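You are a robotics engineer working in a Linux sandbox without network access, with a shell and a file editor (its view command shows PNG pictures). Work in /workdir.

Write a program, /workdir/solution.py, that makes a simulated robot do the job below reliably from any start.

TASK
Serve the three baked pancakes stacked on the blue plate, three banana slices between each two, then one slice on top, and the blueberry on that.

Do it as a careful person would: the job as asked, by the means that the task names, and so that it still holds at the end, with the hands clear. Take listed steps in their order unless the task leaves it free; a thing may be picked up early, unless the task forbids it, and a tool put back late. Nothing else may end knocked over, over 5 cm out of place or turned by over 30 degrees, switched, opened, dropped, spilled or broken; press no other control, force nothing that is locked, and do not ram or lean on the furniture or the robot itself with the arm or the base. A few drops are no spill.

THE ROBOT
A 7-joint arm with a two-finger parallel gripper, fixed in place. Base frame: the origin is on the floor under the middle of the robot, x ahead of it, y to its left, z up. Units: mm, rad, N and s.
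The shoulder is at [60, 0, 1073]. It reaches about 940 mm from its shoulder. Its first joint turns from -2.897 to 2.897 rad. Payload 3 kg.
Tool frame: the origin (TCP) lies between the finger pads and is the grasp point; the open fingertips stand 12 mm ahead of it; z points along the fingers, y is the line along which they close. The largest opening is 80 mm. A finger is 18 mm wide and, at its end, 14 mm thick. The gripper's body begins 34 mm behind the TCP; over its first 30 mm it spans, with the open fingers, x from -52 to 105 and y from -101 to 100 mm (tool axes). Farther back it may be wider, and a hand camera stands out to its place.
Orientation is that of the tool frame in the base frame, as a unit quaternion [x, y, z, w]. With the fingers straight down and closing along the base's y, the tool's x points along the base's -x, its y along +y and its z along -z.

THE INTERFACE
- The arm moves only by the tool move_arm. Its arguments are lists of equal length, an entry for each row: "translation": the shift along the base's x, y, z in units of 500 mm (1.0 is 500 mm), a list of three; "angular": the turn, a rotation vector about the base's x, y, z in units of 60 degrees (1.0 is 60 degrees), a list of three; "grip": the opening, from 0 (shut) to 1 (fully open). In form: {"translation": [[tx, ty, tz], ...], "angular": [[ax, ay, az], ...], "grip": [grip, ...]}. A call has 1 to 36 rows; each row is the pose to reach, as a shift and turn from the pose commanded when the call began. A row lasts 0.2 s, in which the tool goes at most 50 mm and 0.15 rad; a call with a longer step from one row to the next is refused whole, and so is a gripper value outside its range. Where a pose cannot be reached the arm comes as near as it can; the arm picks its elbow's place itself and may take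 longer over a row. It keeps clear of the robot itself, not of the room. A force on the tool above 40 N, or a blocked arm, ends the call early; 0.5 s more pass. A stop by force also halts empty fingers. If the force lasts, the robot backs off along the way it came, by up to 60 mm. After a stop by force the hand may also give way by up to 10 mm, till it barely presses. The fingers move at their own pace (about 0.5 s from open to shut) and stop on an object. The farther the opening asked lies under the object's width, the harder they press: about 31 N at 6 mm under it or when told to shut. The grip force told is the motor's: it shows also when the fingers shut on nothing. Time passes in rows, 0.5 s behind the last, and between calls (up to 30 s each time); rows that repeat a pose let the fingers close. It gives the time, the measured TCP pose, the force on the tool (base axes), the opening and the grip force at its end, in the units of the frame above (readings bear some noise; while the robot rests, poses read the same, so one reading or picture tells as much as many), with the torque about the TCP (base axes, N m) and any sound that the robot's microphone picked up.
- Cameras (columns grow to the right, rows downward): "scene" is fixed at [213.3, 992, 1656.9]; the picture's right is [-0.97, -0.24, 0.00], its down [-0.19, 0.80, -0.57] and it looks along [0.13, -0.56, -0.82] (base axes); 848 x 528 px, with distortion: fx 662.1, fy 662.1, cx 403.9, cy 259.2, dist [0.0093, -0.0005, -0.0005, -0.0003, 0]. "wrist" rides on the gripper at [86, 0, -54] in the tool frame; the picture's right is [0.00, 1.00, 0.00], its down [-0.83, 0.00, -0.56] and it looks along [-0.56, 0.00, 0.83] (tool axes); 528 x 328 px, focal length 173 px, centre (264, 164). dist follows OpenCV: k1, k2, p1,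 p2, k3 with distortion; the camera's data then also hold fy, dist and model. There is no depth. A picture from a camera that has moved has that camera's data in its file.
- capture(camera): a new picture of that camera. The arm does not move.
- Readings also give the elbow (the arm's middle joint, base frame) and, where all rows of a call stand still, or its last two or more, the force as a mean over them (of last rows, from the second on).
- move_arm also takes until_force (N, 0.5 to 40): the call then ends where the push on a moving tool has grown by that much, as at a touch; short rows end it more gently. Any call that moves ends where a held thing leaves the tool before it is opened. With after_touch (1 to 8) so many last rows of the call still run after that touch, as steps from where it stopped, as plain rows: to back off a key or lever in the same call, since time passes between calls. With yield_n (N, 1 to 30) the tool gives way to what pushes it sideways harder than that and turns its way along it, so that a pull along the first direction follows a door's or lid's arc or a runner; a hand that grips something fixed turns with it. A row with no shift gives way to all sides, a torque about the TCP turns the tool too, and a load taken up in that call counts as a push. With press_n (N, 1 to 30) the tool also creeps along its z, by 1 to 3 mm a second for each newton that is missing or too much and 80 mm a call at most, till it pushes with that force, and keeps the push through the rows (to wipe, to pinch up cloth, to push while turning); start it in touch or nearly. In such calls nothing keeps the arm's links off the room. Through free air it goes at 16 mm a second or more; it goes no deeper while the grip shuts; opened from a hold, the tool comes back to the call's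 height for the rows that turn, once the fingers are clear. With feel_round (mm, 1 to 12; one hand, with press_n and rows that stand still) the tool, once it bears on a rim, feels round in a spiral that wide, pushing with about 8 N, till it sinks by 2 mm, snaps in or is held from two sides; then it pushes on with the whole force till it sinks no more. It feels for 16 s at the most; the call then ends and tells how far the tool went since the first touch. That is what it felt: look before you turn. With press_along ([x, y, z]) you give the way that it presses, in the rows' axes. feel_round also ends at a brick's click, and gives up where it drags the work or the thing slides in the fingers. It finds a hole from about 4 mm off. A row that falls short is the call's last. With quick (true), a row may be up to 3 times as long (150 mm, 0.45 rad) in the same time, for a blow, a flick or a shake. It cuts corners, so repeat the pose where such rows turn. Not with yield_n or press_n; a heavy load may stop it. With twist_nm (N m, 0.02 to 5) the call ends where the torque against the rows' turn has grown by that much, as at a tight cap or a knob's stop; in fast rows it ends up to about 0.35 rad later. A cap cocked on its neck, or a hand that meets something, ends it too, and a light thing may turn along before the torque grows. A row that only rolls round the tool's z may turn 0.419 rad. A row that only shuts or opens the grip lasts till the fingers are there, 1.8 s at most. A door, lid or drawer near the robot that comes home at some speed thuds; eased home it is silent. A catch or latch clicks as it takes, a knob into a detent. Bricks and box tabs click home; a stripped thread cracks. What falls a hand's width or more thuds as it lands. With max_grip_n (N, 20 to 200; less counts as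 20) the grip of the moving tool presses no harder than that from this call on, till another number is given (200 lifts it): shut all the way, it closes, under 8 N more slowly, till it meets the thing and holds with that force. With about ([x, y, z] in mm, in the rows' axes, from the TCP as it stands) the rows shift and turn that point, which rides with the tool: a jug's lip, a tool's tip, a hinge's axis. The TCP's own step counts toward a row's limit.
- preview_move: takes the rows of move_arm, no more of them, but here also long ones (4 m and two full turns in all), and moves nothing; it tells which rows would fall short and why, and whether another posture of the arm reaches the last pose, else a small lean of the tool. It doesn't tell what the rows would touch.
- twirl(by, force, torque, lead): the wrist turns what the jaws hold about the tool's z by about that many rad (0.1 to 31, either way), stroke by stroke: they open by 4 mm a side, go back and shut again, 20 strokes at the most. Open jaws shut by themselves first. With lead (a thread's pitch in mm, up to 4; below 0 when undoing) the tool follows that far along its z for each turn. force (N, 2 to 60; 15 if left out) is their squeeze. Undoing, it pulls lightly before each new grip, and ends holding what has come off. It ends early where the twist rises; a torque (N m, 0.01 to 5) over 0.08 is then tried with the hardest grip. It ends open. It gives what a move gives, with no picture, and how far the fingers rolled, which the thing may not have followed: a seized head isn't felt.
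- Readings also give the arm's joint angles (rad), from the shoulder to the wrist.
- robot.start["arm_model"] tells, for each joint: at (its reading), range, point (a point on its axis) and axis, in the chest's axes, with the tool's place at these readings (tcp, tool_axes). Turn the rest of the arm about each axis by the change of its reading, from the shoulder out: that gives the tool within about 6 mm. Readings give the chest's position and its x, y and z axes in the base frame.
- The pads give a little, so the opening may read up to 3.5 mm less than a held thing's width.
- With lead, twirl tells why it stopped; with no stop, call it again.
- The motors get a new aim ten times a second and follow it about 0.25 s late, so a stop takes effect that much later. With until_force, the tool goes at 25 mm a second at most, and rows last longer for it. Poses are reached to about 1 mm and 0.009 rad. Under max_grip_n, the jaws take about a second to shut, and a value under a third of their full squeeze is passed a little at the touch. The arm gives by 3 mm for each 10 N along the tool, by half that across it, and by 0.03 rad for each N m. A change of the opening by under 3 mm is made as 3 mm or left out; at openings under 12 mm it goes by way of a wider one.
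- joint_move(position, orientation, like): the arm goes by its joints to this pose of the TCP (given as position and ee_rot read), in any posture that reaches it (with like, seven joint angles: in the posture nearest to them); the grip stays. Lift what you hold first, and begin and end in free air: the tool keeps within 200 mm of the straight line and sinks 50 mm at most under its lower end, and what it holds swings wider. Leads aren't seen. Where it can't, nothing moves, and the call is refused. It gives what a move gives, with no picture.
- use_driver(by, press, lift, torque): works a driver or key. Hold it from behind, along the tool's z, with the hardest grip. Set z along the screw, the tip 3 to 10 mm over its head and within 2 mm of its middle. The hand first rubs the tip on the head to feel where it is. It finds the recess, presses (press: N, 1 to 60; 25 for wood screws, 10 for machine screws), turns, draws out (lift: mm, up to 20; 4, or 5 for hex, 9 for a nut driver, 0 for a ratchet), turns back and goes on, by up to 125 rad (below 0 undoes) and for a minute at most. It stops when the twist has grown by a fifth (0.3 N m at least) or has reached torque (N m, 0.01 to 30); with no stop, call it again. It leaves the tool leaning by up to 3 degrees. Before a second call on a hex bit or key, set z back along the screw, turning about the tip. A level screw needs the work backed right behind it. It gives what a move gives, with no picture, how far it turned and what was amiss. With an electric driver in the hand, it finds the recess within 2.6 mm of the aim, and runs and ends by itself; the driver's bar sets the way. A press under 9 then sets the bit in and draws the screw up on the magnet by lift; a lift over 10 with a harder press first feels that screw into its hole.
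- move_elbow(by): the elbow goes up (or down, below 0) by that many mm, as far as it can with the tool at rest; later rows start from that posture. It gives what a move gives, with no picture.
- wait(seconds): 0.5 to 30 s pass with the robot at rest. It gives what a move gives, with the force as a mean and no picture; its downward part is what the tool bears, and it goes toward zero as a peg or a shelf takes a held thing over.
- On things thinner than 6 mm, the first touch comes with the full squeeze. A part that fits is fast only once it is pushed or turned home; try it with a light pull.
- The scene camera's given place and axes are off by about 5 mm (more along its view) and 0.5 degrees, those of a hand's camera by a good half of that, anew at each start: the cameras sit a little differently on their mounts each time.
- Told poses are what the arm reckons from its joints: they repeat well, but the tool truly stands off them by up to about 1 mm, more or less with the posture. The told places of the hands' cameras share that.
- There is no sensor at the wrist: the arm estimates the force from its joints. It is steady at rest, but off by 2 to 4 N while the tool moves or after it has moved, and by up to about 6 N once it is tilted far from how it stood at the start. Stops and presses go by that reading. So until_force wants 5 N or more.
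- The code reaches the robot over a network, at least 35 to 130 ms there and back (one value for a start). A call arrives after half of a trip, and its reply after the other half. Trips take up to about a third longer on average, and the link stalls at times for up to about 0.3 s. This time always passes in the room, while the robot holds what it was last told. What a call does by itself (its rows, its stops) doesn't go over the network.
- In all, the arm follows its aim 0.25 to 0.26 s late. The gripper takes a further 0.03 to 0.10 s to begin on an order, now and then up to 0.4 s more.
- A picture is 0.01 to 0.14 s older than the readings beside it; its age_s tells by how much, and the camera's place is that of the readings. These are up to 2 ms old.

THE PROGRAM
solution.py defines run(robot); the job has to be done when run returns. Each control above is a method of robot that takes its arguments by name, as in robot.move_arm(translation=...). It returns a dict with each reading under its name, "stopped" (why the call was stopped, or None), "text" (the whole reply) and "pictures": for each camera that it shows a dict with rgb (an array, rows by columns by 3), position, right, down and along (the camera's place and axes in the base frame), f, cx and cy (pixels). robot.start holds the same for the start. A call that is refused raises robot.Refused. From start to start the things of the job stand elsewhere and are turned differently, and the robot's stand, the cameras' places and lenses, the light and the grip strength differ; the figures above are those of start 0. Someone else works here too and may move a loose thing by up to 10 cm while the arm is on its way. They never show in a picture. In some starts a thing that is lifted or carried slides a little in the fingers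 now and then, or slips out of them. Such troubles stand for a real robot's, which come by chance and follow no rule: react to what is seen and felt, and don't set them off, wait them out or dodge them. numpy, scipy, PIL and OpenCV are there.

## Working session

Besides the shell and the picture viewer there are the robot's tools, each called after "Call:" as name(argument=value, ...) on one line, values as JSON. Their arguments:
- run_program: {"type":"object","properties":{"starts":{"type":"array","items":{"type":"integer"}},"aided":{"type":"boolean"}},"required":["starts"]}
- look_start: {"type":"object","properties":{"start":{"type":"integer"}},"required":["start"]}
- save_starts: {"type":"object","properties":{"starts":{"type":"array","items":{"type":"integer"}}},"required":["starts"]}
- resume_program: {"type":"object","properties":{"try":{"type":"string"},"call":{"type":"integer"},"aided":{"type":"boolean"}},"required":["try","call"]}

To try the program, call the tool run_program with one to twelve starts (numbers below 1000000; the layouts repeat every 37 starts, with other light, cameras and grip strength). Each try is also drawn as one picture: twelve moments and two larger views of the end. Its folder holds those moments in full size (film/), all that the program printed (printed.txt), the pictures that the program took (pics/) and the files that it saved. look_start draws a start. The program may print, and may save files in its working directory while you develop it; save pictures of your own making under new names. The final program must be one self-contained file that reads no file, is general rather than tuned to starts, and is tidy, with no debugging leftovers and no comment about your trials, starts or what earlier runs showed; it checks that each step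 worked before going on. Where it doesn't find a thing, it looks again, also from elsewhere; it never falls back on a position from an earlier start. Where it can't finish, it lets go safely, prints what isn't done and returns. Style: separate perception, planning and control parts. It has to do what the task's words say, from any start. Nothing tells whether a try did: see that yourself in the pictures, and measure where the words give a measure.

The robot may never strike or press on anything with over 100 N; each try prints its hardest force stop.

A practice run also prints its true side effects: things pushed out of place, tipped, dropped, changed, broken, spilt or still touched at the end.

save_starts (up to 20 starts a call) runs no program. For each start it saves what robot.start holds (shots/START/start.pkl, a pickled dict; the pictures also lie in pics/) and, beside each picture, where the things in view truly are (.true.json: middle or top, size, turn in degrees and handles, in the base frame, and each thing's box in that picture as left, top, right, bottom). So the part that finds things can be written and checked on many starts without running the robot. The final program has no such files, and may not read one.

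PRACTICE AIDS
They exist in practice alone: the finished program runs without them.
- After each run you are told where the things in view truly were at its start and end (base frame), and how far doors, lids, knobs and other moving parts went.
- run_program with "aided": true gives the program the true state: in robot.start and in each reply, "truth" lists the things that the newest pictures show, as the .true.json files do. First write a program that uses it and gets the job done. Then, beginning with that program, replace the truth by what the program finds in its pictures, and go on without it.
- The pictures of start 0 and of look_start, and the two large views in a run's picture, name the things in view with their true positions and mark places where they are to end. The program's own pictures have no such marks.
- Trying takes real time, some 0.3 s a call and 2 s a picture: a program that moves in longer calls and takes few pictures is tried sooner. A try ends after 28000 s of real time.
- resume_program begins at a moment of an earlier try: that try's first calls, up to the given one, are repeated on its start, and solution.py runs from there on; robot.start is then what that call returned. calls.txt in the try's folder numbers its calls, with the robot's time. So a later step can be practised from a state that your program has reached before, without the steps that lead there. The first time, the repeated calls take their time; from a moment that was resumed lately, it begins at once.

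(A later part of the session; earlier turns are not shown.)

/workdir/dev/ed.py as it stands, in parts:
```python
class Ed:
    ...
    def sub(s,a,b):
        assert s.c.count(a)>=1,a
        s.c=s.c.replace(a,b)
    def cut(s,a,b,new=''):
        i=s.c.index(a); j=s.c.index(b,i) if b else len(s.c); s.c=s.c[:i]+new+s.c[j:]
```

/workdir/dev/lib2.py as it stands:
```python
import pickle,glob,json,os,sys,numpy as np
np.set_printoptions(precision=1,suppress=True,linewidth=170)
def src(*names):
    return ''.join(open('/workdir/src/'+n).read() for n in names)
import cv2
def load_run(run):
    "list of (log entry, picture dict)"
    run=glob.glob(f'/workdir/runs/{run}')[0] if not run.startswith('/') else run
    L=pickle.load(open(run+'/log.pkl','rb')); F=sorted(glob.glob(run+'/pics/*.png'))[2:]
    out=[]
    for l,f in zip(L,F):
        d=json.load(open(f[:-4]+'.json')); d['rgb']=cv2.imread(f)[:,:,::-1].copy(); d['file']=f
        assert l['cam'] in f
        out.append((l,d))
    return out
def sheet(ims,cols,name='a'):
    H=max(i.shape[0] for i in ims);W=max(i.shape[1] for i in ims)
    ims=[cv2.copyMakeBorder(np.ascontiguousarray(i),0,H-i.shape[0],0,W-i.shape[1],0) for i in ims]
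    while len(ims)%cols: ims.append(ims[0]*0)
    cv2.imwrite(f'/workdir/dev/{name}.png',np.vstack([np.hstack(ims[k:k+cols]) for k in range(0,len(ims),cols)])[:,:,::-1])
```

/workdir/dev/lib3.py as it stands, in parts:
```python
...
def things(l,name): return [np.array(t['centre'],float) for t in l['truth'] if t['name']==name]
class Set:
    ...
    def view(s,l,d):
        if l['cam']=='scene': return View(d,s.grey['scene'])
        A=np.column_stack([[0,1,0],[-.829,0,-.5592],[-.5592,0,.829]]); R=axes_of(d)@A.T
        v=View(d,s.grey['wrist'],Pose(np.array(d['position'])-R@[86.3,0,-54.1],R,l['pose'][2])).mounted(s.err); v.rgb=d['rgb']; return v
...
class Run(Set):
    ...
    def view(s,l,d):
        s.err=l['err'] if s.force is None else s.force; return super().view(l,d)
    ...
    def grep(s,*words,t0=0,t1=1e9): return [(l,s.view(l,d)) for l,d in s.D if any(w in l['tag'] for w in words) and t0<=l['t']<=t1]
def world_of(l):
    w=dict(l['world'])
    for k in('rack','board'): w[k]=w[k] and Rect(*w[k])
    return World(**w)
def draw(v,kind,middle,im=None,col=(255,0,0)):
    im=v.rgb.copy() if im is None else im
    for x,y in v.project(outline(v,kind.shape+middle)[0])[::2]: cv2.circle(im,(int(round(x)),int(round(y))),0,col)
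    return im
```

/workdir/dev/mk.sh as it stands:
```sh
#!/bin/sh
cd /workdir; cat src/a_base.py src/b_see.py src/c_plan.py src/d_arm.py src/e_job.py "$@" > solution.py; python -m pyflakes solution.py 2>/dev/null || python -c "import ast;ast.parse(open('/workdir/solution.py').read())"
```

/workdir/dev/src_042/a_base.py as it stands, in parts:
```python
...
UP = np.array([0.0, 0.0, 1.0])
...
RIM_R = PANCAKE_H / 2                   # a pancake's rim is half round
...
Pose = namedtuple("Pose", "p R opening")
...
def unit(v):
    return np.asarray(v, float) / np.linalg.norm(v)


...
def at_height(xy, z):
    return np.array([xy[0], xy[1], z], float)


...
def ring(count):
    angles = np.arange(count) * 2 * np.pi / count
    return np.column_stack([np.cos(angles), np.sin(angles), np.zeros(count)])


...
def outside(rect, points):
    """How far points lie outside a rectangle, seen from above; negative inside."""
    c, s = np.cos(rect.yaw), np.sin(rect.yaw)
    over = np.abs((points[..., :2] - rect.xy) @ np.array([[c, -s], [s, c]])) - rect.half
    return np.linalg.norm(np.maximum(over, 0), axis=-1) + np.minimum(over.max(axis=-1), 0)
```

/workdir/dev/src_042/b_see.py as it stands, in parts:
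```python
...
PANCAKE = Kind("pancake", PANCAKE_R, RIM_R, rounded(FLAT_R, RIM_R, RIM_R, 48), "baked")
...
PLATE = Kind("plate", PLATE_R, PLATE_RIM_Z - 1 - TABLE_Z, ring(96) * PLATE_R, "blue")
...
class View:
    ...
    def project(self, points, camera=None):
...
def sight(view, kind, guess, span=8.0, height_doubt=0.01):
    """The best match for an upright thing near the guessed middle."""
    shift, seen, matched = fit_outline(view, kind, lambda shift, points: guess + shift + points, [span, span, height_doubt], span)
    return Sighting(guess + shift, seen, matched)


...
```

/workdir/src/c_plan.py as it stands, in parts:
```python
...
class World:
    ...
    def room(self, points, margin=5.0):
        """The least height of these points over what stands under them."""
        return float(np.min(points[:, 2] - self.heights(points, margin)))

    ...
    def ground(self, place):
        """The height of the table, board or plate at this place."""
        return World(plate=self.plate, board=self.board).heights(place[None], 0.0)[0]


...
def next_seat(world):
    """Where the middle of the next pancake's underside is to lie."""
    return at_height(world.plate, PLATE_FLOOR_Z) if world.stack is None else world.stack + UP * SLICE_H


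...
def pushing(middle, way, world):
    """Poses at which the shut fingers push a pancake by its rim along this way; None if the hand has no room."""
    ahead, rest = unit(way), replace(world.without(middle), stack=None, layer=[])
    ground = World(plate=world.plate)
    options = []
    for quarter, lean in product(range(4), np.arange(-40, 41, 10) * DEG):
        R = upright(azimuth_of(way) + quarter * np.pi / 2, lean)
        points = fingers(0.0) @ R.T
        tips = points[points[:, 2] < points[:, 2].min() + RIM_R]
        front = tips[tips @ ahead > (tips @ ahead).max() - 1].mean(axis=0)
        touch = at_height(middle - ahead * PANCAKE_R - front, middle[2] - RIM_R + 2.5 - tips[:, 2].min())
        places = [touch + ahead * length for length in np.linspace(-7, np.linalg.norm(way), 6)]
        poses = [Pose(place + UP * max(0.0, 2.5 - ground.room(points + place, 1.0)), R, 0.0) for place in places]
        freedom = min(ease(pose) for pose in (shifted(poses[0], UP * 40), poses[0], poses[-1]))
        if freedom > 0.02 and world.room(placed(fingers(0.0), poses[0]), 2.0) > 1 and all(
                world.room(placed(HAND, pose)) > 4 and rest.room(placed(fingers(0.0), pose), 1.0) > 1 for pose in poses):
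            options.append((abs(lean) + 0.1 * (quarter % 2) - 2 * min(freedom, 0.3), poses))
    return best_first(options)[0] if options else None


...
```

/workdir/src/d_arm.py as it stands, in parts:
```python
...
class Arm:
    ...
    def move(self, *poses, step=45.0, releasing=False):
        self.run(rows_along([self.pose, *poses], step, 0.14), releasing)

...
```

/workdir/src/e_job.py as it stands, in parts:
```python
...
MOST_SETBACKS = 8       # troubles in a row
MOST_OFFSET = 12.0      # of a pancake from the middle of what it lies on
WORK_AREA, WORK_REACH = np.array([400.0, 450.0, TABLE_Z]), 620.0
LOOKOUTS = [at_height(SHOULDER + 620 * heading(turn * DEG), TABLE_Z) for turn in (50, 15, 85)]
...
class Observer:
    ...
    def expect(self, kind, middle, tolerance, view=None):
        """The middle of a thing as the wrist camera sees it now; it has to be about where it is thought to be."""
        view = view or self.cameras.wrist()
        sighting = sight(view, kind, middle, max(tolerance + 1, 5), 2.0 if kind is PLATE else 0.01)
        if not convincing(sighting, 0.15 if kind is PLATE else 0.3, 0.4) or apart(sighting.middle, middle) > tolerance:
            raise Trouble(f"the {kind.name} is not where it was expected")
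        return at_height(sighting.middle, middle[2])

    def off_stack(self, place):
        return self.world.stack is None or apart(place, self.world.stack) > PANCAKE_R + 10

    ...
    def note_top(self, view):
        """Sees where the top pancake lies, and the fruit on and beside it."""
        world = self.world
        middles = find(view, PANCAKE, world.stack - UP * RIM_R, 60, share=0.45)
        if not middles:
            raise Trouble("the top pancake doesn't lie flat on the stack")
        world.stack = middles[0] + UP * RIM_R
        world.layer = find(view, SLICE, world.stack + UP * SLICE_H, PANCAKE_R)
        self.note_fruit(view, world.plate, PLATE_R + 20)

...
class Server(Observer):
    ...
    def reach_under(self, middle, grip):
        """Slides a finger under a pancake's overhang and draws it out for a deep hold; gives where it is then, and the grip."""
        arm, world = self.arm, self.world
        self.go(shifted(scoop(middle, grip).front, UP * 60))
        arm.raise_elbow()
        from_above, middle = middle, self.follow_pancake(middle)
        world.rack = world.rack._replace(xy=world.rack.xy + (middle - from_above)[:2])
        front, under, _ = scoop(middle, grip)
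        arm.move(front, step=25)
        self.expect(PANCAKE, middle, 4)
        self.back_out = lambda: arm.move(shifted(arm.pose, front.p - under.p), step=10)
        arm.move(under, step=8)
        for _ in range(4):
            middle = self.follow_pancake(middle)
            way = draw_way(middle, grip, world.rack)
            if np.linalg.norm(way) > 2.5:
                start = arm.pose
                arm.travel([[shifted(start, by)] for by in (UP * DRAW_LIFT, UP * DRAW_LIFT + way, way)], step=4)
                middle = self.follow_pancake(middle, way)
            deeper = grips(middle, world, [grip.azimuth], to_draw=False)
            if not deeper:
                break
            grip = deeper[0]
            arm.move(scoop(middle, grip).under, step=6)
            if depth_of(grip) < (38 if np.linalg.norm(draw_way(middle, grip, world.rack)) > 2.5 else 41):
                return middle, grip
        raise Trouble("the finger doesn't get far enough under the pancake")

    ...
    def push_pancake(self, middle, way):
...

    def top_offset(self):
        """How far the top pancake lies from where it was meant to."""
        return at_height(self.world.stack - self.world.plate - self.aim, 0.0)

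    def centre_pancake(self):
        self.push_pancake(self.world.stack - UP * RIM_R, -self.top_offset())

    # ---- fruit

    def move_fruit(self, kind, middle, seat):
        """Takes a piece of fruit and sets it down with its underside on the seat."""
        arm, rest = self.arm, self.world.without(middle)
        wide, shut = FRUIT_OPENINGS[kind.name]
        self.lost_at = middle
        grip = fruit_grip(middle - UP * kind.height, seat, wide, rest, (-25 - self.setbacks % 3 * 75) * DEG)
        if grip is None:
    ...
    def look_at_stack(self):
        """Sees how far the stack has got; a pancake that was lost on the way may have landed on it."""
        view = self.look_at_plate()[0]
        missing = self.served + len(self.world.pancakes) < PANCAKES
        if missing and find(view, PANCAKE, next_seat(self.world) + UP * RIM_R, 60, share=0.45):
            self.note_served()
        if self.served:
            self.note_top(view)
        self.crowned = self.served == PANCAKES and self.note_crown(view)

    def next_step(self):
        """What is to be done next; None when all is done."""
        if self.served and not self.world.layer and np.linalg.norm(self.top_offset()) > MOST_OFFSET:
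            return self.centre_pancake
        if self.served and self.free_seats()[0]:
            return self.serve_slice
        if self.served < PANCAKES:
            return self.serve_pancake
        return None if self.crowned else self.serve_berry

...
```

Call:
run_program(starts=[11,22,19,25], aided=true)

```text
start 11: the program ran to its end; ended at 518 s after 483 calls; force stops 0; side effects: none; picture: runs/043_start11/film.png
truly, at the start (base frame, mm): baked pancake middle [308.0, 698.0, 821.0], turned -34.0 degrees; baked pancake middle [398.0, 638.0, 821.0], turned 36.0 degrees; baked pancake middle [474.0, 737.0, 821.0], turned 106.0 degrees; banana slice middle [605.0, 196.0, 779.0], turned -20.0 degrees; banana slice middle [667.0, 173.0, 779.0], turned 11.0 degrees; banana slice middle [729.0, 150.0, 779.0], turned 42.0 degrees; banana slice middle [629.0, 262.0, 779.0], turned 73.0 degrees; banana slice middle [691.0, 239.0, 779.0], turned 104.0 degrees; banana slice middle [753.0, 216.0, 779.0], turned 135.0 degrees; banana slice middle [746.0, 291.0, 779.0], turned 166.0 degrees; blueberry middle [682.0, 315.0, 778.0], turned -20.0 degrees; blue plate middle [479.0, 440.0, 770.0], turned -49.0 degrees; pancake rack middle [394.0, 729.0, 787.0], turned -34.0 degrees
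truly, at the end (base frame, mm): baked pancake middle [430.0, 419.0, 799.0], turned -106.0 degrees; baked pancake middle [429.0, 421.0, 772.0], turned -36.0 degrees; baked pancake middle [563.0, 674.0, 766.0], turned 9.0 degrees; banana slice middle [454.0, 401.0, 786.0], turned -10.0 degrees; banana slice middle [453.0, 398.0, 813.0], turned 40.0 degrees; banana slice middle [401.0, 408.0, 813.0], turned -41.0 degrees; banana slice middle [630.0, 262.0, 779.0], turned 73.0 degrees; banana slice middle [437.0, 451.0, 786.0], turned 133.0 degrees; banana slice middle [438.0, 451.0, 813.0], turned 171.0 degrees; blueberry middle [682.0, 315.0, 778.0], turned -20.0 degrees; blue plate middle [428.0, 421.0, 770.0], turned -50.0 degrees; pancake rack middle [394.0, 729.0, 787.0], turned -34.0 degrees
  [dropped pancake at 0.00, 66 s]
At 67 s: the pancake is not in the jaws. Looking again.
  [dropped slice at 0.00, 156 s]
At 159 s: the slice is not in the jaws. Looking again.
  [dropped slice at 1.00, 202 s]
At 203 s: the slice is not in the jaws. Looking again.
At 374 s: the rack with the pancakes was not found. Looking again.
At 394 s: the rack with the pancakes was not found. Looking again.
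At 414 s: the rack with the pancakes was not found. Looking again.
At 435 s: the rack with the pancakes was not found. Looking again.
At 455 s: the rack with the pancakes was not found. Looking again.
At 476 s: the rack with the pancakes was not found. Looking again.
At 496 s: the rack with the pancakes was not found. Looking again.
At 516 s: the rack with the pancakes was not found. Looking again.
Not done: 2 of 3 pancakes are on the plate, with 3 slices on the top one and no berry on them.

start 22: the program ran to its end; ended at 115 s after 101 calls; force stops 0; side effects: none; picture: runs/043_start22/film.png
truly, at the start (base frame, mm): baked pancake middle [174.0, 744.0, 821.0], turned -72.0 degrees; baked pancake middle [207.0, 642.0, 821.0], turned -2.0 degrees; baked pancake middle [328.0, 672.0, 821.0], turned 68.0 degrees; banana slice middle [494.0, 276.0, 779.0], turned -42.0 degrees; banana slice middle [543.0, 232.0, 779.0], turned -11.0 degrees; banana slice middle [592.0, 188.0, 779.0], turned 20.0 degrees; banana slice middle [541.0, 328.0, 779.0], turned 51.0 degrees; banana slice middle [590.0, 284.0, 779.0], turned 82.0 degrees; banana slice middle [639.0, 240.0, 779.0], turned 113.0 degrees; banana slice middle [660.0, 312.0, 779.0], turned 144.0 degrees; blueberry middle [610.0, 358.0, 778.0], turned -42.0 degrees; blue plate middle [469.0, 534.0, 770.0], turned -61.0 degrees; pancake rack middle [261.0, 716.0, 787.0], turned -72.0 degrees
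truly, at the end (base frame, mm): baked pancake middle [174.0, 744.0, 821.0], turned -72.0 degrees; baked pancake middle [207.0, 642.0, 821.0], turned -2.0 degrees; baked pancake middle [414.0, 558.0, 782.0], turned 24.0 degrees; banana slice middle [494.0, 276.0, 779.0], turned -42.0 degrees; banana slice middle [543.0, 232.0, 779.0], turned -11.0 degrees; banana slice middle [592.0, 188.0, 779.0], turned 20.0 degrees; banana slice middle [541.0, 328.0, 779.0], turned 51.0 degrees; banana slice middle [590.0, 284.0, 779.0], turned 82.0 degrees; banana slice middle [639.0, 240.0, 779.0], turned 113.0 degrees; banana slice middle [660.0, 312.0, 779.0], turned 144.0 degrees; blueberry middle [610.0, 358.0, 778.0], turned -42.0 degrees; blue plate middle [469.0, 534.0, 770.0], turned -61.0 degrees; pancake rack middle [261.0, 716.0, 787.0], turned -72.0 degrees; fruit board middle [590.0, 284.0, 766.0], turned -42.0 degrees
  [dropped pancake at 1.00, 64 s]
At 65 s: the pancake is not in the jaws. Looking again.
At 76 s: the pancake is not where it was expected. Looking again.
At 82 s: the pancake is not where it was expected. Looking again.
At 89 s: the pancake is not where it was expected. Looking again.
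At 95 s: the pancake is not where it was expected. Looking again.
At 101 s: the pancake is not where it was expected. Looking again.
At 107 s: the pancake is not where it was expected. Looking again.
At 113 s: the pancake is not where it was expected. Looking again.
Not done: 1 of 3 pancakes are on the plate, with 0 slices on the top one and no berry on them.

start 19: the program ran to its end; ended at 1057 s after 1101 calls; force stops 0; side effects: none; picture: runs/043_start19/film.png
truly, at the start (base frame, mm): baked pancake middle [10.0, 824.0, 821.0], turned -69.0 degrees; baked pancake middle [48.0, 723.0, 821.0], turned 1.0 degrees; baked pancake middle [167.0, 760.0, 821.0], turned 71.0 degrees; banana slice middle [436.0, 410.0, 779.0], turned -36.0 degrees; banana slice middle [489.0, 371.0, 779.0], turned -5.0 degrees; banana slice middle [542.0, 332.0, 779.0], turned 26.0 degrees; banana slice middle [477.0, 466.0, 779.0], turned 57.0 degrees; banana slice middle [530.0, 427.0, 779.0], turned 88.0 degrees; banana slice middle [584.0, 388.0, 779.0], turned 119.0 degrees; banana slice middle [597.0, 463.0, 779.0], turned 150.0 degrees; blueberry middle [542.0, 503.0, 778.0], turned -36.0 degrees; blue plate middle [323.0, 598.0, 770.0], turned -57.0 degrees; pancake rack middle [98.0, 800.0, 787.0], turned -69.0 degrees
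truly, at the end (base frame, mm): baked pancake middle [320.0, 600.0, 826.0], turned -92.0 degrees; baked pancake middle [318.0, 600.0, 799.0], turned -69.0 degrees; baked pancake middle [319.0, 600.0, 772.0], turned 117.0 degrees; banana slice middle [319.0, 599.0, 840.0], turned 147.0 degrees; banana slice middle [311.0, 632.0, 813.0], turned 177.0 degrees; blueberry middle [373.0, 574.0, 774.0], turned 49.0 degrees; blue plate middle [323.0, 598.0, 770.0], turned -57.0 degrees; pancake rack middle [98.0, 800.0, 787.0], turned -69.0 degrees; fruit board middle [530.0, 427.0, 766.0], turned -36.0 degrees
  [dropped slice at 0.70, 96 s]
At 97 s: the slice is not in the jaws. Looking again.
  [dropped pancake at 0.10, 191 s]
At 195 s: the pancake is not in the jaws. Looking again.
  [pushed [ 96. 834. 821.] [69.  -1.6  0. ] -> (array([165., 834., 821.]), 180) ]
  [dropped berry at 0.85, 421 s]
At 422 s: the berry is not in the jaws. Looking again.
At 510 s: no berry found. Looking again.
At 604 s: no berry found. Looking again.
At 697 s: no berry found. Looking again.
At 782 s: no berry found. Looking again.
At 880 s: no berry found. Looking again.
At 968 s: no berry found. Looking again.
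At 1055 s: no berry found. Looking again.
Not done: 3 of 3 pancakes are on the plate, with 1 slices on the top one and no berry on them.

start 25: the program ran to its end; ended at 465 s after 382 calls; force stops 0; side effects: none; picture: runs/043_start25/film.png
truly, at the start (base frame, mm): baked pancake middle [235.0, 687.0, 821.0], turned -38.0 degrees; baked pancake middle [319.0, 620.0, 821.0], turned 32.0 degrees; baked pancake middle [403.0, 712.0, 821.0], turned 102.0 degrees; banana slice middle [567.0, 338.0, 779.0], turned -49.0 degrees; banana slice middle [610.0, 288.0, 779.0], turned -18.0 degrees; banana slice middle [653.0, 238.0, 779.0], turned 13.0 degrees; banana slice middle [620.0, 384.0, 779.0], turned 44.0 degrees; banana slice middle [663.0, 334.0, 779.0], turned 75.0 degrees; banana slice middle [706.0, 284.0, 779.0], turned 106.0 degrees; banana slice middle [736.0, 353.0, 779.0], turned 137.0 degrees; blueberry middle [691.0, 404.0, 778.0], turned -49.0 degrees; blue plate middle [487.0, 539.0, 770.0], turned -39.0 degrees; pancake rack middle [323.0, 711.0, 787.0], turned -38.0 degrees
truly, at the end (base frame, mm): baked pancake middle [493.0, 534.0, 799.0], turned -58.0 degrees; baked pancake middle [494.0, 534.0, 772.0], turned -28.0 degrees; baked pancake middle [492.0, 536.0, 826.0], turned 89.0 degrees; banana slice middle [492.0, 536.0, 840.0], turned 37.0 degrees; banana slice middle [525.0, 542.0, 786.0], turned 95.0 degrees; banana slice middle [524.0, 542.0, 813.0], turned 132.0 degrees; blueberry middle [492.0, 535.0, 854.0], turned -31.0 degrees; blue plate middle [486.0, 539.0, 770.0], turned -39.0 degrees; pancake rack middle [323.0, 711.0, 787.0], turned -38.0 degrees; fruit board middle [663.0, 334.0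, 766.0], turned -49.0 degrees
  [pushed [501.9 528.7 772. ] [-15.6   9.3  -0. ] -> (array([500., 530., 772.]), 0) ]
  [pushed [499.4 530.  772. ] [-14.2   9.   -0. ] -> (array([498., 531., 772.]), 0) ]
  [pushed [497.7 531.1 772. ] [-12.9   8.1  -0. ] -> (array([494., 534., 772.]), 0) ]
At 211 s: the plate is not where it was expected. Looking again.
  [dropped slice at 0.90, 293 s]
At 294 s: the slice is not in the jaws. Looking again.
  [dropped berry at 0.00, 433 s]
At 436 s: the berry is not in the jaws. Looking again.
Done: three pancakes, three slices between each two, and a slice and the berry on top.
```

```bash
cd /workdir/dev; cat > t17.py <<'EOF'
from lib3 import *
ims=[]
for r,w,t0,t1 in(('043_start22','look_at_plate',66,75),('043_start22','push_pancake',66,78),('043_start19','look_at_plate',424,445),('043_start11','look_at_rack',68,90)):
    S=Run(r); l,v=S.grep(w,t0=t0,t1=t1)[0]; ims.append(v.rgb); print(r,l['t'],[(t['name'][:8],t['centre'],t.get('tilt')) for t in l['truth'] if t['name'] in('baked pancake','blueberry')],l['world']['stack'])
sheet(ims,2)
EOF
python t17.py
```

```text
043_start22 70.5 [('baked pa', [174.0, 744.0, 821.0], 0), ('baked pa', [207.0, 642.0, 821.0], 0), ('baked pa', [414.0, 558.0, 782.0], 168), ('blueberr', [610.0, 358.0, 778.0], 0)] None
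043_start22 76.2 [('baked pa', [174.0, 744.0, 821.0], 0), ('baked pa', [207.0, 642.0, 821.0], 0), ('baked pa', [414.0, 558.0, 782.0], 168), ('blueberr', [610.0, 358.0, 778.0], 0)] [409.  559.1 778. ]Traceback (most recent call last):
  File "/workdir/dev/t17.py", line 4, in <module>
    S=Run(r); l,v=S.grep(w,t0=t0,t1=t1)[0]; ims.append(v.rgb); print(r,l['t'],[(t['name'][:8],t['centre'],t.get('tilt')) for t in l['truth'] if t['name'] in('baked pancake','blueberry')],l['world']['stack'])
  File "/workdir/dev/lib3.py", line 8, in __init__
    s.name=r; s.D=load_run(r); run=os.path.dirname(s.D[0][1]['file'])
                  ~~~~~~~~^^^
  File "/workdir/dev/lib2.py", line 13, in load_run
    assert l['cam'] in f
           ^^^^^^^^^^^^^
AssertionError
```

View /workdir/dev/a.png

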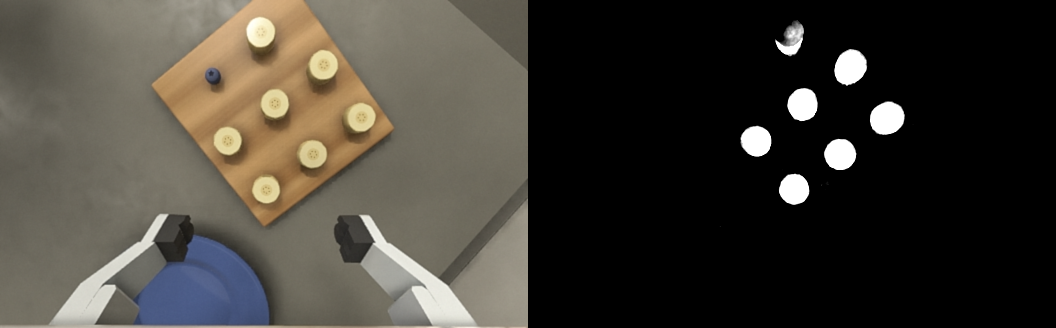

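```bash
cd /workdir/dev; ls ../runs/043_start19/pics | wc -l; ls ../runs/043_start19/pics | tail -3;  sed -i "s/        assert l\['cam'\] in f/        if l['cam'] not in f: break/" lib2.py; python - <<'EOF'
import pickle,glob
L=pickle.load(open('/workdir/runs/043_start19/log.pkl','rb')); F=sorted(glob.glob('/workdir/runs/043_start19/pics/*.png'))[2:]; print(len(L),len(F),[ (i,l['t']) for i,(l,f) in enumerate(zip(L,F)) if l['cam'] not in f][:3])
EOF
python t17.py
```

```text
638
992_scene.png
996_wrist.json
996_wrist.png
317 317 [(32, 123.8), (41, 148.9), (50, 186.6)]
043_start22 70.5 [('baked pa', [174.0, 744.0, 821.0], 0), ('baked pa', [207.0, 642.0, 821.0], 0), ('baked pa', [414.0, 558.0, 782.0], 168), ('blueberr', [610.0, 358.0, 778.0], 0)] None
043_start22 76.2 [('baked pa', [174.0, 744.0, 821.0], 0), ('baked pa', [207.0, 642.0, 821.0], 0), ('baked pa', [414.0, 558.0, 782.0], 168), ('blueberr', [610.0, 358.0, 778.0], 0)] [409.  559.1 778. ]Traceback (most recent call last):
  File "/workdir/dev/t17.py", line 4, in <module>
    S=Run(r); l,v=S.grep(w,t0=t0,t1=t1)[0]; ims.append(v.rgb); print(r,l['t'],[(t['name'][:8],t['centre'],t.get('tilt')) for t in l['truth'] if t['name'] in('baked pancake','blueberry')],l['world']['stack'])
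                  ~~~~~~~~~~~~~~~~~~~~~^^^
IndexError: list index out of range
```

```bash
cd /workdir/dev; sed -i "s#F=sorted(glob.glob(run+'/pics/\*.png'))\[2:\]#F=sorted(glob.glob(run+'/pics/*.png'),key=lambda f:int(os.path.basename(f).split('_')[0]))[2:]#" lib2.py; python t17.py | tail -2
```

```text
043_start19 430.2 [('baked pa', [320.0, 600.0, 826.0], 180), ('baked pa', [318.0, 600.0, 799.0], 0), ('baked pa', [319.0, 600.0, 772.0], 0), ('blueberr', [373.0, 574.0, 774.0], 154)] [320.1 599.3 832. ]
043_start11 77.3 [('baked pa', [308.0, 698.0, 821.0], 0), ('baked pa', [398.0, 638.0, 821.0], 0), ('baked pa', [563.0, 674.0, 766.0], 180), ('blueberr', [682.0, 315.0, 778.0], 0)] None
```

View /workdir/dev/a.png

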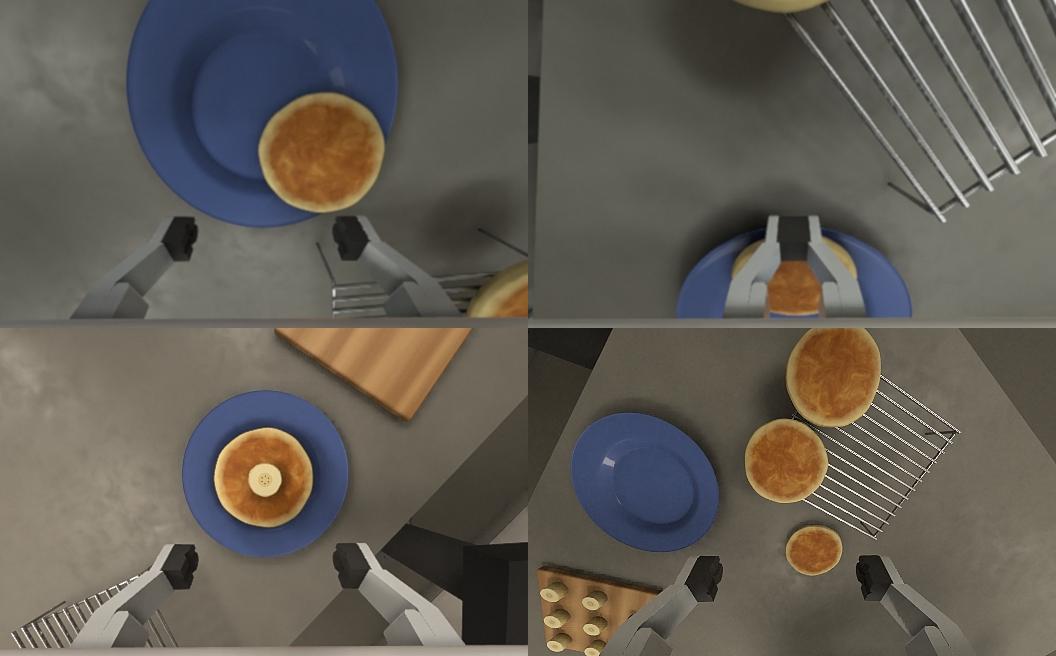

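```bash
cd /workdir/dev; python - <<'EOF'
from ed import Ed
with Ed('c_plan.py') as e:
    e.sub('''        places = [touch + ahead * length for length in np.linspace(-7, np.linalg.norm(way), 6)]
        poses = [Pose(place + UP * max(0.0, 2.5 - ground.room(points + place, 1.0)), R, 0.0) for place in places]
''','''        places = [touch + ahead * length for length in np.linspace(-8, np.linalg.norm(way), 8)]
        lifts = [max(0.0, 2 - ground.room(points + place, 0.0)) for place in places]
        poses = [Pose(place + UP * lift, R, 0.0) for place, lift in zip(places, lifts)]
''')
    e.sub("options.append((abs(lean) + 0.1 * (quarter % 2) - 2 * min(freedom, 0.3), poses))","options.append((abs(lean) + np.mean(lifts) + (quarter == 2) - 2 * min(freedom, 0.3), poses))")
with Ed('e_job.py') as e:
    e.sub('''        self.expect(PANCAKE, middle, 4)
        self.arm.move(poses[0], step=12)''','''        self.expect(*((PANCAKE, middle) if self.off_stack(middle) else (PLATE, self.world.plate)), 5)
        self.arm.move(poses[0], step=12)''')
    e.cut("    def top_offset(self):","    # ---- fruit",'''    def way_to_centre(self):
        """How a bare top pancake has to be pushed to lie well in the plate's hollow or on the slices; None if it does."""
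        way = at_height(self.world.plate + self.aim - self.world.stack, 0.0)
        if self.world.layer or np.linalg.norm(way) < (23 if self.served == 1 else 12):
            return None
        return way if self.served > 1 else way - 10 * unit(way)

    def centre_pancake(self):
        self.push_pancake(self.world.stack - UP * RIM_R, self.way_to_centre())

''')
    e.sub("if self.served and not self.world.layer and np.linalg.norm(self.top_offset()) > MOST_OFFSET:","if self.served and self.way_to_centre() is not None:")
    e.sub("MOST_OFFSET = 12.0      # of a pancake from the middle of what it lies on\n","")
    e.sub('''world.stack - UP * RIM_R, 60, share=0.45)''','''world.stack - UP * RIM_R, 80, 0.45, 3.0)''')
    e.sub("world.stack = middles[0] + UP * RIM_R","world.stack = at_height(middles[0], world.stack[2])")
    e.sub("next_seat(self.world) + UP * RIM_R, 60, share=0.45)","next_seat(self.world) + UP * RIM_R, 80, 0.45)")
s=open('fault.py').read()
a=s.index('_PLANS='); b=s.index('_F=')
s=s[:a]+'''_PLANS={469:{('pancake',1):1.0,('slice',2):0.5,('slice',5):0.8,('berry',1):0.3},      # 22
        487:{('off',2):22,('slice',1):0.6,('slice',7):0.75,('berry',1):1.0},              # 25
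        }
'''+s[b:]
open('fault.py','w').write(s)
EOF
cd ..; cat /tmp/mc1.txt; sh dev/mk.sh dev/spy.py dev/fault.py
```

```text
1 2 NO GRIP 2 plate 746 gap 29 ['p21 D-40 a34/12', 'p21 D-40 a34/9']
1 3 NO GRIP 2 plate 685 gap 8 ['p21 D-40 a34/12', 'p21 D-40 a34/9']
1 4 NO GRIP 2 plate 715 gap 19 ['p21 D-40 a34/12', 'p21 D-40 a34/9']
```

Call:
run_program(starts=[22,25], aided=true)

```text
start 22: the program ran to its end; ended at 453 s after 406 calls; force stops 0; side effects: none; picture: runs/044_start22/film.png
truly, at the start (base frame, mm): baked pancake middle [174.0, 744.0, 821.0], turned -72.0 degrees; baked pancake middle [207.0, 642.0, 821.0], turned -2.0 degrees; baked pancake middle [328.0, 672.0, 821.0], turned 68.0 degrees; banana slice middle [494.0, 276.0, 779.0], turned -42.0 degrees; banana slice middle [543.0, 232.0, 779.0], turned -11.0 degrees; banana slice middle [592.0, 188.0, 779.0], turned 20.0 degrees; banana slice middle [541.0, 328.0, 779.0], turned 51.0 degrees; banana slice middle [590.0, 284.0, 779.0], turned 82.0 degrees; banana slice middle [639.0, 240.0, 779.0], turned 113.0 degrees; banana slice middle [660.0, 312.0, 779.0], turned 144.0 degrees; blueberry middle [610.0, 358.0, 778.0], turned -42.0 degrees; blue plate middle [469.0, 534.0, 770.0], turned -61.0 degrees; pancake rack middle [261.0, 716.0, 787.0], turned -72.0 degrees
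truly, at the end (base frame, mm): baked pancake middle [474.0, 531.0, 826.0], turned -123.0 degrees; baked pancake middle [476.0, 531.0, 799.0], turned -54.0 degrees; baked pancake middle [474.0, 532.0, 772.0], turned 14.0 degrees; banana slice middle [475.0, 564.0, 786.0], turned -22.0 degrees; banana slice middle [477.0, 563.0, 813.0], turned 144.0 degrees; banana slice middle [540.0, 482.0, 780.0], turned 168.0 degrees; blueberry middle [610.0, 358.0, 778.0], turned -42.0 degrees; blue plate middle [490.0, 523.0, 770.0], turned -61.0 degrees; pancake rack middle [261.0, 716.0, 787.0], turned -72.0 degrees; fruit board middle [590.0, 284.0, 766.0], turned -42.0 degrees
  [dropped pancake at 1.00, 64 s]
At 65 s: the pancake is not in the jaws. Looking again.
  [pushed [415.  563.7 772. ] [ 44.  -25.5   0. ] -> (array([458., 541., 775.]), 176) ]
  [pushed [457.3 541.4 772. ] [14.1 -8.5  0. ] -> (array([474., 532., 772.]), 180) ]
  [dropped slice at 0.50, 132 s]
At 135 s: the slice is not in the jaws. Looking again.
  [dropped slice at 0.80, 244 s]
At 246 s: the slice is not in the jaws. Looking again.
At 253 s: the hand has no room at the slice. Looking again.
At 283 s: the hand has no room at the slice. Looking again.
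At 290 s: the hand has no room at the slice. Looking again.
At 318 s: the hand has no room at the slice. Looking again.
At 326 s: the hand has no room at the slice. Looking again.
At 403 s: the hand has no room at the slice. Looking again.
At 410 s: the hand has no room at the slice. Looking again.
At 417 s: the hand has no room at the slice. Looking again.
At 424 s: the hand has no room at the slice. Looking again.
At 431 s: the hand has no room at the slice. Looking again.
At 438 s: the hand has no room at the slice. Looking again.
At 445 s: the hand has no room at the slice. Looking again.
At 452 s: the hand has no room at the slice. Looking again.
Not done: 3 of 3 pancakes are on the plate, with 0 slices on the top one and no berry on them.

start 25: the program ran to its end; ended at 486 s after 410 calls; force stops 0; side effects: none; picture: runs/044_start25/film.png
truly, at the start (base frame, mm): baked pancake middle [235.0, 687.0, 821.0], turned -38.0 degrees; baked pancake middle [319.0, 620.0, 821.0], turned 32.0 degrees; baked pancake middle [403.0, 712.0, 821.0], turned 102.0 degrees; banana slice middle [567.0, 338.0, 779.0], turned -49.0 degrees; banana slice middle [610.0, 288.0, 779.0], turned -18.0 degrees; banana slice middle [653.0, 238.0, 779.0], turned 13.0 degrees; banana slice middle [620.0, 384.0, 779.0], turned 44.0 degrees; banana slice middle [663.0, 334.0, 779.0], turned 75.0 degrees; banana slice middle [706.0, 284.0, 779.0], turned 106.0 degrees; banana slice middle [736.0, 353.0, 779.0], turned 137.0 degrees; blueberry middle [691.0, 404.0, 778.0], turned -49.0 degrees; blue plate middle [487.0, 539.0, 770.0], turned -39.0 degrees; pancake rack middle [323.0, 711.0, 787.0], turned -38.0 degrees
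truly, at the end (base frame, mm): baked pancake middle [484.0, 541.0, 799.0], turned -45.0 degrees; baked pancake middle [485.0, 542.0, 772.0], turned 10.0 degrees; baked pancake middle [485.0, 542.0, 826.0], turned 99.0 degrees; banana slice middle [484.0, 543.0, 840.0], turned 40.0 degrees; banana slice middle [511.0, 560.0, 786.0], turned 97.0 degrees; banana slice middle [513.0, 555.0, 813.0], turned 132.0 degrees; blueberry middle [485.0, 543.0, 854.0], turned -30.0 degrees; blue plate middle [487.0, 539.0, 770.0], turned -39.0 degrees; pancake rack middle [323.0, 711.0, 787.0], turned -38.0 degrees; fruit board middle [663.0, 334.0, 766.0], turned -49.0 degrees
  [dropped slice at 0.60, 90 s]
At 92 s: the slice is not in the jaws. Looking again.
At 103 s: the slice is not where it was expected. Looking again.
At 119 s: the slice is not in the jaws. Looking again.
At 136 s: the slice is not in the jaws. Looking again.
At 147 s: the slice is not where it was expected. Looking again.
At 158 s: the slice is not where it was expected. Looking again.
At 174 s: the slice is not where it was expected. Looking again.
At 272 s: the plate is not where it was expected. Looking again.
  [dropped berry at 1.00, 478 s]
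At 479 s: the berry is not in the jaws. Looking again.
Done: three pancakes, three slices between each two, and a slice and the berry on top.
```

```bash
cd /workdir/dev; cat > t17.py <<'EOF'
from lib3 import *
S=Run('044_start25'); ims=[]
for l,d in S.D:
    if 90<l['t']<200 and l['tag'].startswith(('expect/move','note_f','look_down/look_for')):
        w=world_of(l); T=[t for t in l['truth'] if t['name']=='banana slice' and not(abs(t['centre'][2]-779.2)<1 and outside(w.board,np.array(t['centre']))<0)]
        print(l['t'],l['tag'][:22],[(t['centre'],t['tilt']) for t in T],[s for s in w.slices if outside(w.board,s)>0],np.round(l['pose'][0]))
for l,v in S.grep('lay_pancake',t0=255,t1=273)[-3:]:
    if l['cam']=='wrist':
        s=sight(v,PLATE,world_of(l).plate,6,2.); print(l['t'],l['tag'],s,world_of(l).plate); ims.append(draw(v,PLATE,world_of(l).plate))
ims+=[v.rgb for l,v in S.grep('expect/move',t0=102,t1=104)][-1:]
sheet(ims[-2:],2)
EOF
python t17.py
```

```text
97.1 look_down/look_for_fru [([531.0, 490.0, 780.0], 25)] [] [364. 578. 903.]
102.7 expect/move_fruit/_mf2 [([531.0, 490.0, 780.0], 25)] [array([531.9, 489.5, 781. ])] [528. 494. 853.]
106.9 look_down/look_for_fru [([531.0, 490.0, 780.0], 25)] [array([531.9, 489.5, 781. ])] [470. 572. 903.]
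113.7 expect/move_fruit/_mf2 [([531.0, 490.0, 780.0], 25)] [array([531.6, 489.3, 781. ])] [529. 493. 853.]
114.8 expect/move_fruit/_mf2 [([531.0, 490.0, 780.0], 25)] [array([531.6, 489.3, 781. ])] [529. 488. 815.]
116.0 expect/move_fruit/_mf2 [([531.0, 490.0, 780.0], 25)] [array([531.6, 489.3, 781. ])] [529. 488. 793.]
124.8 look_down/look_for_fru [([530.0, 491.0, 779.0], 23)] [array([531.6, 489.3, 781. ])] [471. 568. 902.]
131.3 expect/move_fruit/_mf2 [([530.0, 491.0, 779.0], 23)] [array([530.8, 489.4, 781. ])] [527. 494. 853.]
132.4 expect/move_fruit/_mf2 [([530.0, 491.0, 779.0], 23)] [array([530.8, 489.4, 781. ])] [532. 492. 816.]
133.6 expect/move_fruit/_mf2 [([530.0, 491.0, 779.0], 23)] [array([530.8, 489.4, 781. ])] [533. 492. 793.]
141.4 look_down/look_for_fru [([529.0, 492.0, 779.0], 22)] [array([530.8, 489.4, 781. ])] [443. 530. 903.]
146.8 expect/move_fruit/_mf2 [([529.0, 492.0, 779.0], 22)] [array([529.6, 490.6, 781. ])] [526. 495. 852.]
150.9 look_down/look_for_fru [([529.0, 492.0, 779.0], 22)] [array([529.6, 490.6, 781. ])] [468. 573. 902.]
157.7 expect/move_fruit/_mf2 [([529.0, 492.0, 779.0], 22)] [array([529.4, 490.1, 781. ])] [526. 495. 853.]
163.7 look_down/look_for_fru [([529.0, 492.0, 779.0], 22)] [array([529.4, 490.1, 781. ])] [616. 456. 903.]
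174.4 expect/move_fruit/_mf2 [([529.0, 492.0, 779.0], 22)] [array([528.2, 491.7, 781. ])] [525. 495. 852.]
179.1 look_down/look_for_fru [([529.0, 492.0, 779.0], 22)] [array([528.2, 491.7, 781. ])] [436. 534. 902.]
184.5 expect/move_fruit/_mf2 [([529.0, 492.0, 779.0], 22)] [array([529.6, 490.3, 781. ])] [526. 494. 853.]
185.6 expect/move_fruit/_mf2 [([529.0, 492.0, 779.0], 22)] [array([529.6, 490.3, 781. ])] [529. 490. 815.]
186.8 expect/move_fruit/_mf2 [([529.0, 492.0, 779.0], 22)] [array([529.6, 490.3, 781. ])] [530. 490. 792.]
269.0 carry/lay_pancake/_lp2/serve_pancake Sighting(middle=array([485.9, 540.3, 779.5]), seen=np.float64(0.3875), matched=np.float64(0.3875)) [486.8 537.4 779. ]
271.5 carry/lay_pancake/_lp2/serve_pancake Sighting(middle=array([485.4, 540.3, 779.1]), seen=np.float64(0.11875), matched=np.float64(0.10625)) [486.8 537.4 779. ]
```

View /workdir/dev/a.png

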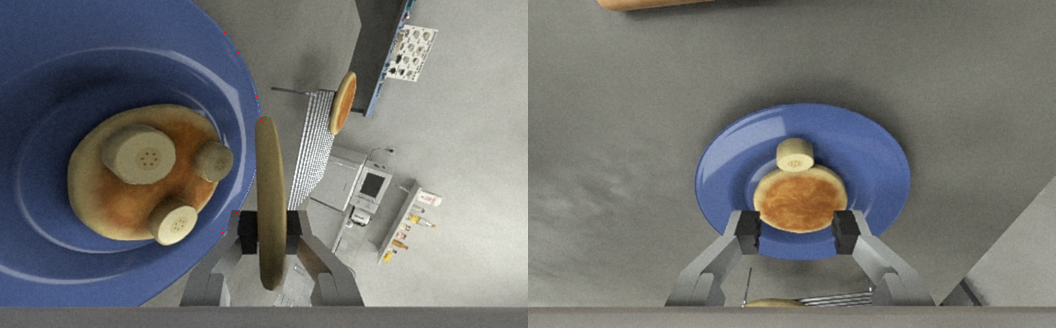

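```bash
cd /workdir/dev; cat > t17.py <<'EOF'
from lib3 import *
out=[]
for r in sorted(glob.glob('/workdir/runs/042*')):
    S=Run(r)
    out+=['%.2f/%.2f'%(s.matched,s.seen) for l,v in S.grep('carry/lay_pancake')[1::2] for s in [sight(v,PLATE,world_of(l).plate,6,2.)]]
print(*out)
S=Run('043_start19'); ims=[]; c=np.array([373,574,774.])
np.set_printoptions(precision=2)
def vals(v,p,g):
    x,y=np.round(v.project(p)).astype(int); c=v.rgb[y-1:y+2,x-1:x+2].reshape(-1,3).mean(0)/S.grey[g]; L=c.mean()
    return np.r_[L,((c[0]+c[1])/2-c[2])/(L+5)]
for l,d in S.D:
    if 430<l['t']<520:
        v=S.view(l,d); v.rgb=d['rgb']; u=unit(at_height(c-[319,600,0],0)); x,y=np.round(v.project(c)).astype(int)
        if (v.position-c)@u>30 and 40<x<v.rgb.shape[1]-40 and 40<y<v.rgb.shape[0]-40:
            print(l['t'],l['cam'],vals(v,c,l['cam']),vals(v,c+u*16+UP*2,l['cam']),vals(v,c+u*35+UP*5,l['cam'])); ims.append(cv2.resize(v.rgb[y-40:y+40,x-40:x+40],None,fx=3,fy=3))
sheet(ims[:4],4)
EOF
python t17.py
```

```text
0.28/0.31 0.43/0.47 0.65/0.68 0.25/0.27 0.24/0.27 0.41/0.42 0.26/0.28 0.29/0.30 0.54/0.53 0.19/0.24 0.21/0.26 0.43/0.44 0.31/0.31 0.29/0.33 0.51/0.49 0.23/0.24 0.18/0.21 0.49/0.47 0.21/0.23 0.20/0.24 0.54/0.53 0.33/0.36 0.39/0.44 0.64/0.56
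433.7 wrist [72.59 -0.38] [56.86 -0.59] [96.88 -0.6 ]
444.9 wrist [69.45 -0.37] [60.3  -0.61] [99.04 -0.58]
518.3 wrist [75.33 -0.39] [58.48 -0.58] [101.5   -0.59]
```

View /workdir/dev/a.png

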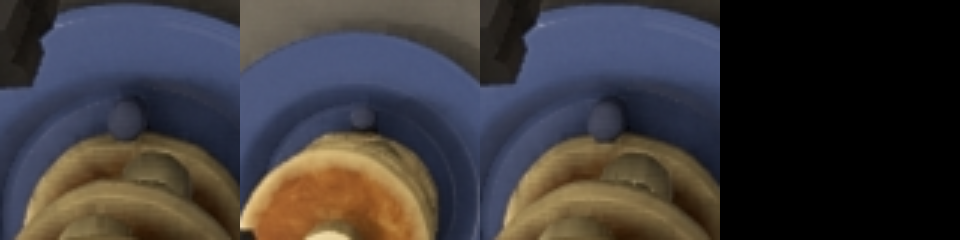

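```bash
cd /workdir/dev; cat > t17.py <<'EOF'
from lib3 import *
np.set_printoptions(precision=2)
def warm(S,v,P):
    im=cv2.GaussianBlur((v.rgb/S.grey['wrist']).astype(np.float32),(0,0),.7); px=np.round(v.project(P)).astype(int); c=im[px[:,1].clip(0,327),px[:,0].clip(0,527)]
    return ((c[:,0]+c[:,1])/2-c[:,2])/(c.mean(1)+5)
B=[];Pl=[]
for r in sorted(glob.glob('/workdir/runs/042*')+glob.glob('/workdir/runs/03[45]*')):
    S=Run(r); G=[x for x in S.D if 'survey' in x[0]['tag'] and x[0]['cam']=='wrist' and 'look_at_plate' not in x[0]['tag']]
    l,d=G[-1]; v=S.view(l,d); b=things(l,'blueberry')
    if not b: continue
    w=warm(S,v,b[0]+np.vstack([ring(8)*5,ring(4)*2])); B.append((np.min(w),np.median(w)))
    l,d=[x for x in S.D if 'look_at_plate' in x[0]['tag']][0]; v=S.view(l,d); p=things(l,'blue plate')[0]
    w=warm(S,v,np.vstack([p+ring(24)*r for r in(40,60,72,80)])); Pl.append((np.percentile(w,90),np.median(w)))
print(np.array(B).T); print(np.array(Pl).T)
EOF
python t17.py
```

```text
[[-0.37 -0.37 -0.37 -0.38 -0.37 -0.38 -0.38 -0.37 -0.37 -0.37 -0.39 -0.39 -0.36 -0.38 -0.39 -0.37 -0.38 -0.38 -0.39 -0.37 -0.37 -0.37 -0.41 -0.39 -0.37 -0.4 ]
 [-0.35 -0.34 -0.35 -0.35 -0.34 -0.36 -0.36 -0.35 -0.35 -0.35 -0.37 -0.36 -0.35 -0.37 -0.36 -0.35 -0.35 -0.35 -0.36 -0.35 -0.36 -0.35 -0.37 -0.38 -0.35 -0.37]]
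[[-0.59 -0.57 -0.6  -0.6  -0.59 -0.6  -0.6  -0.61 -0.6  -0.59 -0.59 -0.59 -0.56 -0.6  -0.6  -0.6  -0.58 -0.59 -0.6  -0.57 -0.6  -0.59 -0.6  -0.61 -0.58 -0.59]
 [-0.62 -0.61 -0.62 -0.63 -0.61 -0.63 -0.64 -0.63 -0.62 -0.61 -0.63 -0.62 -0.6  -0.62 -0.62 -0.62 -0.61 -0.62 -0.63 -0.62 -0.62 -0.62 -0.63 -0.64 -0.61 -0.63]]
```

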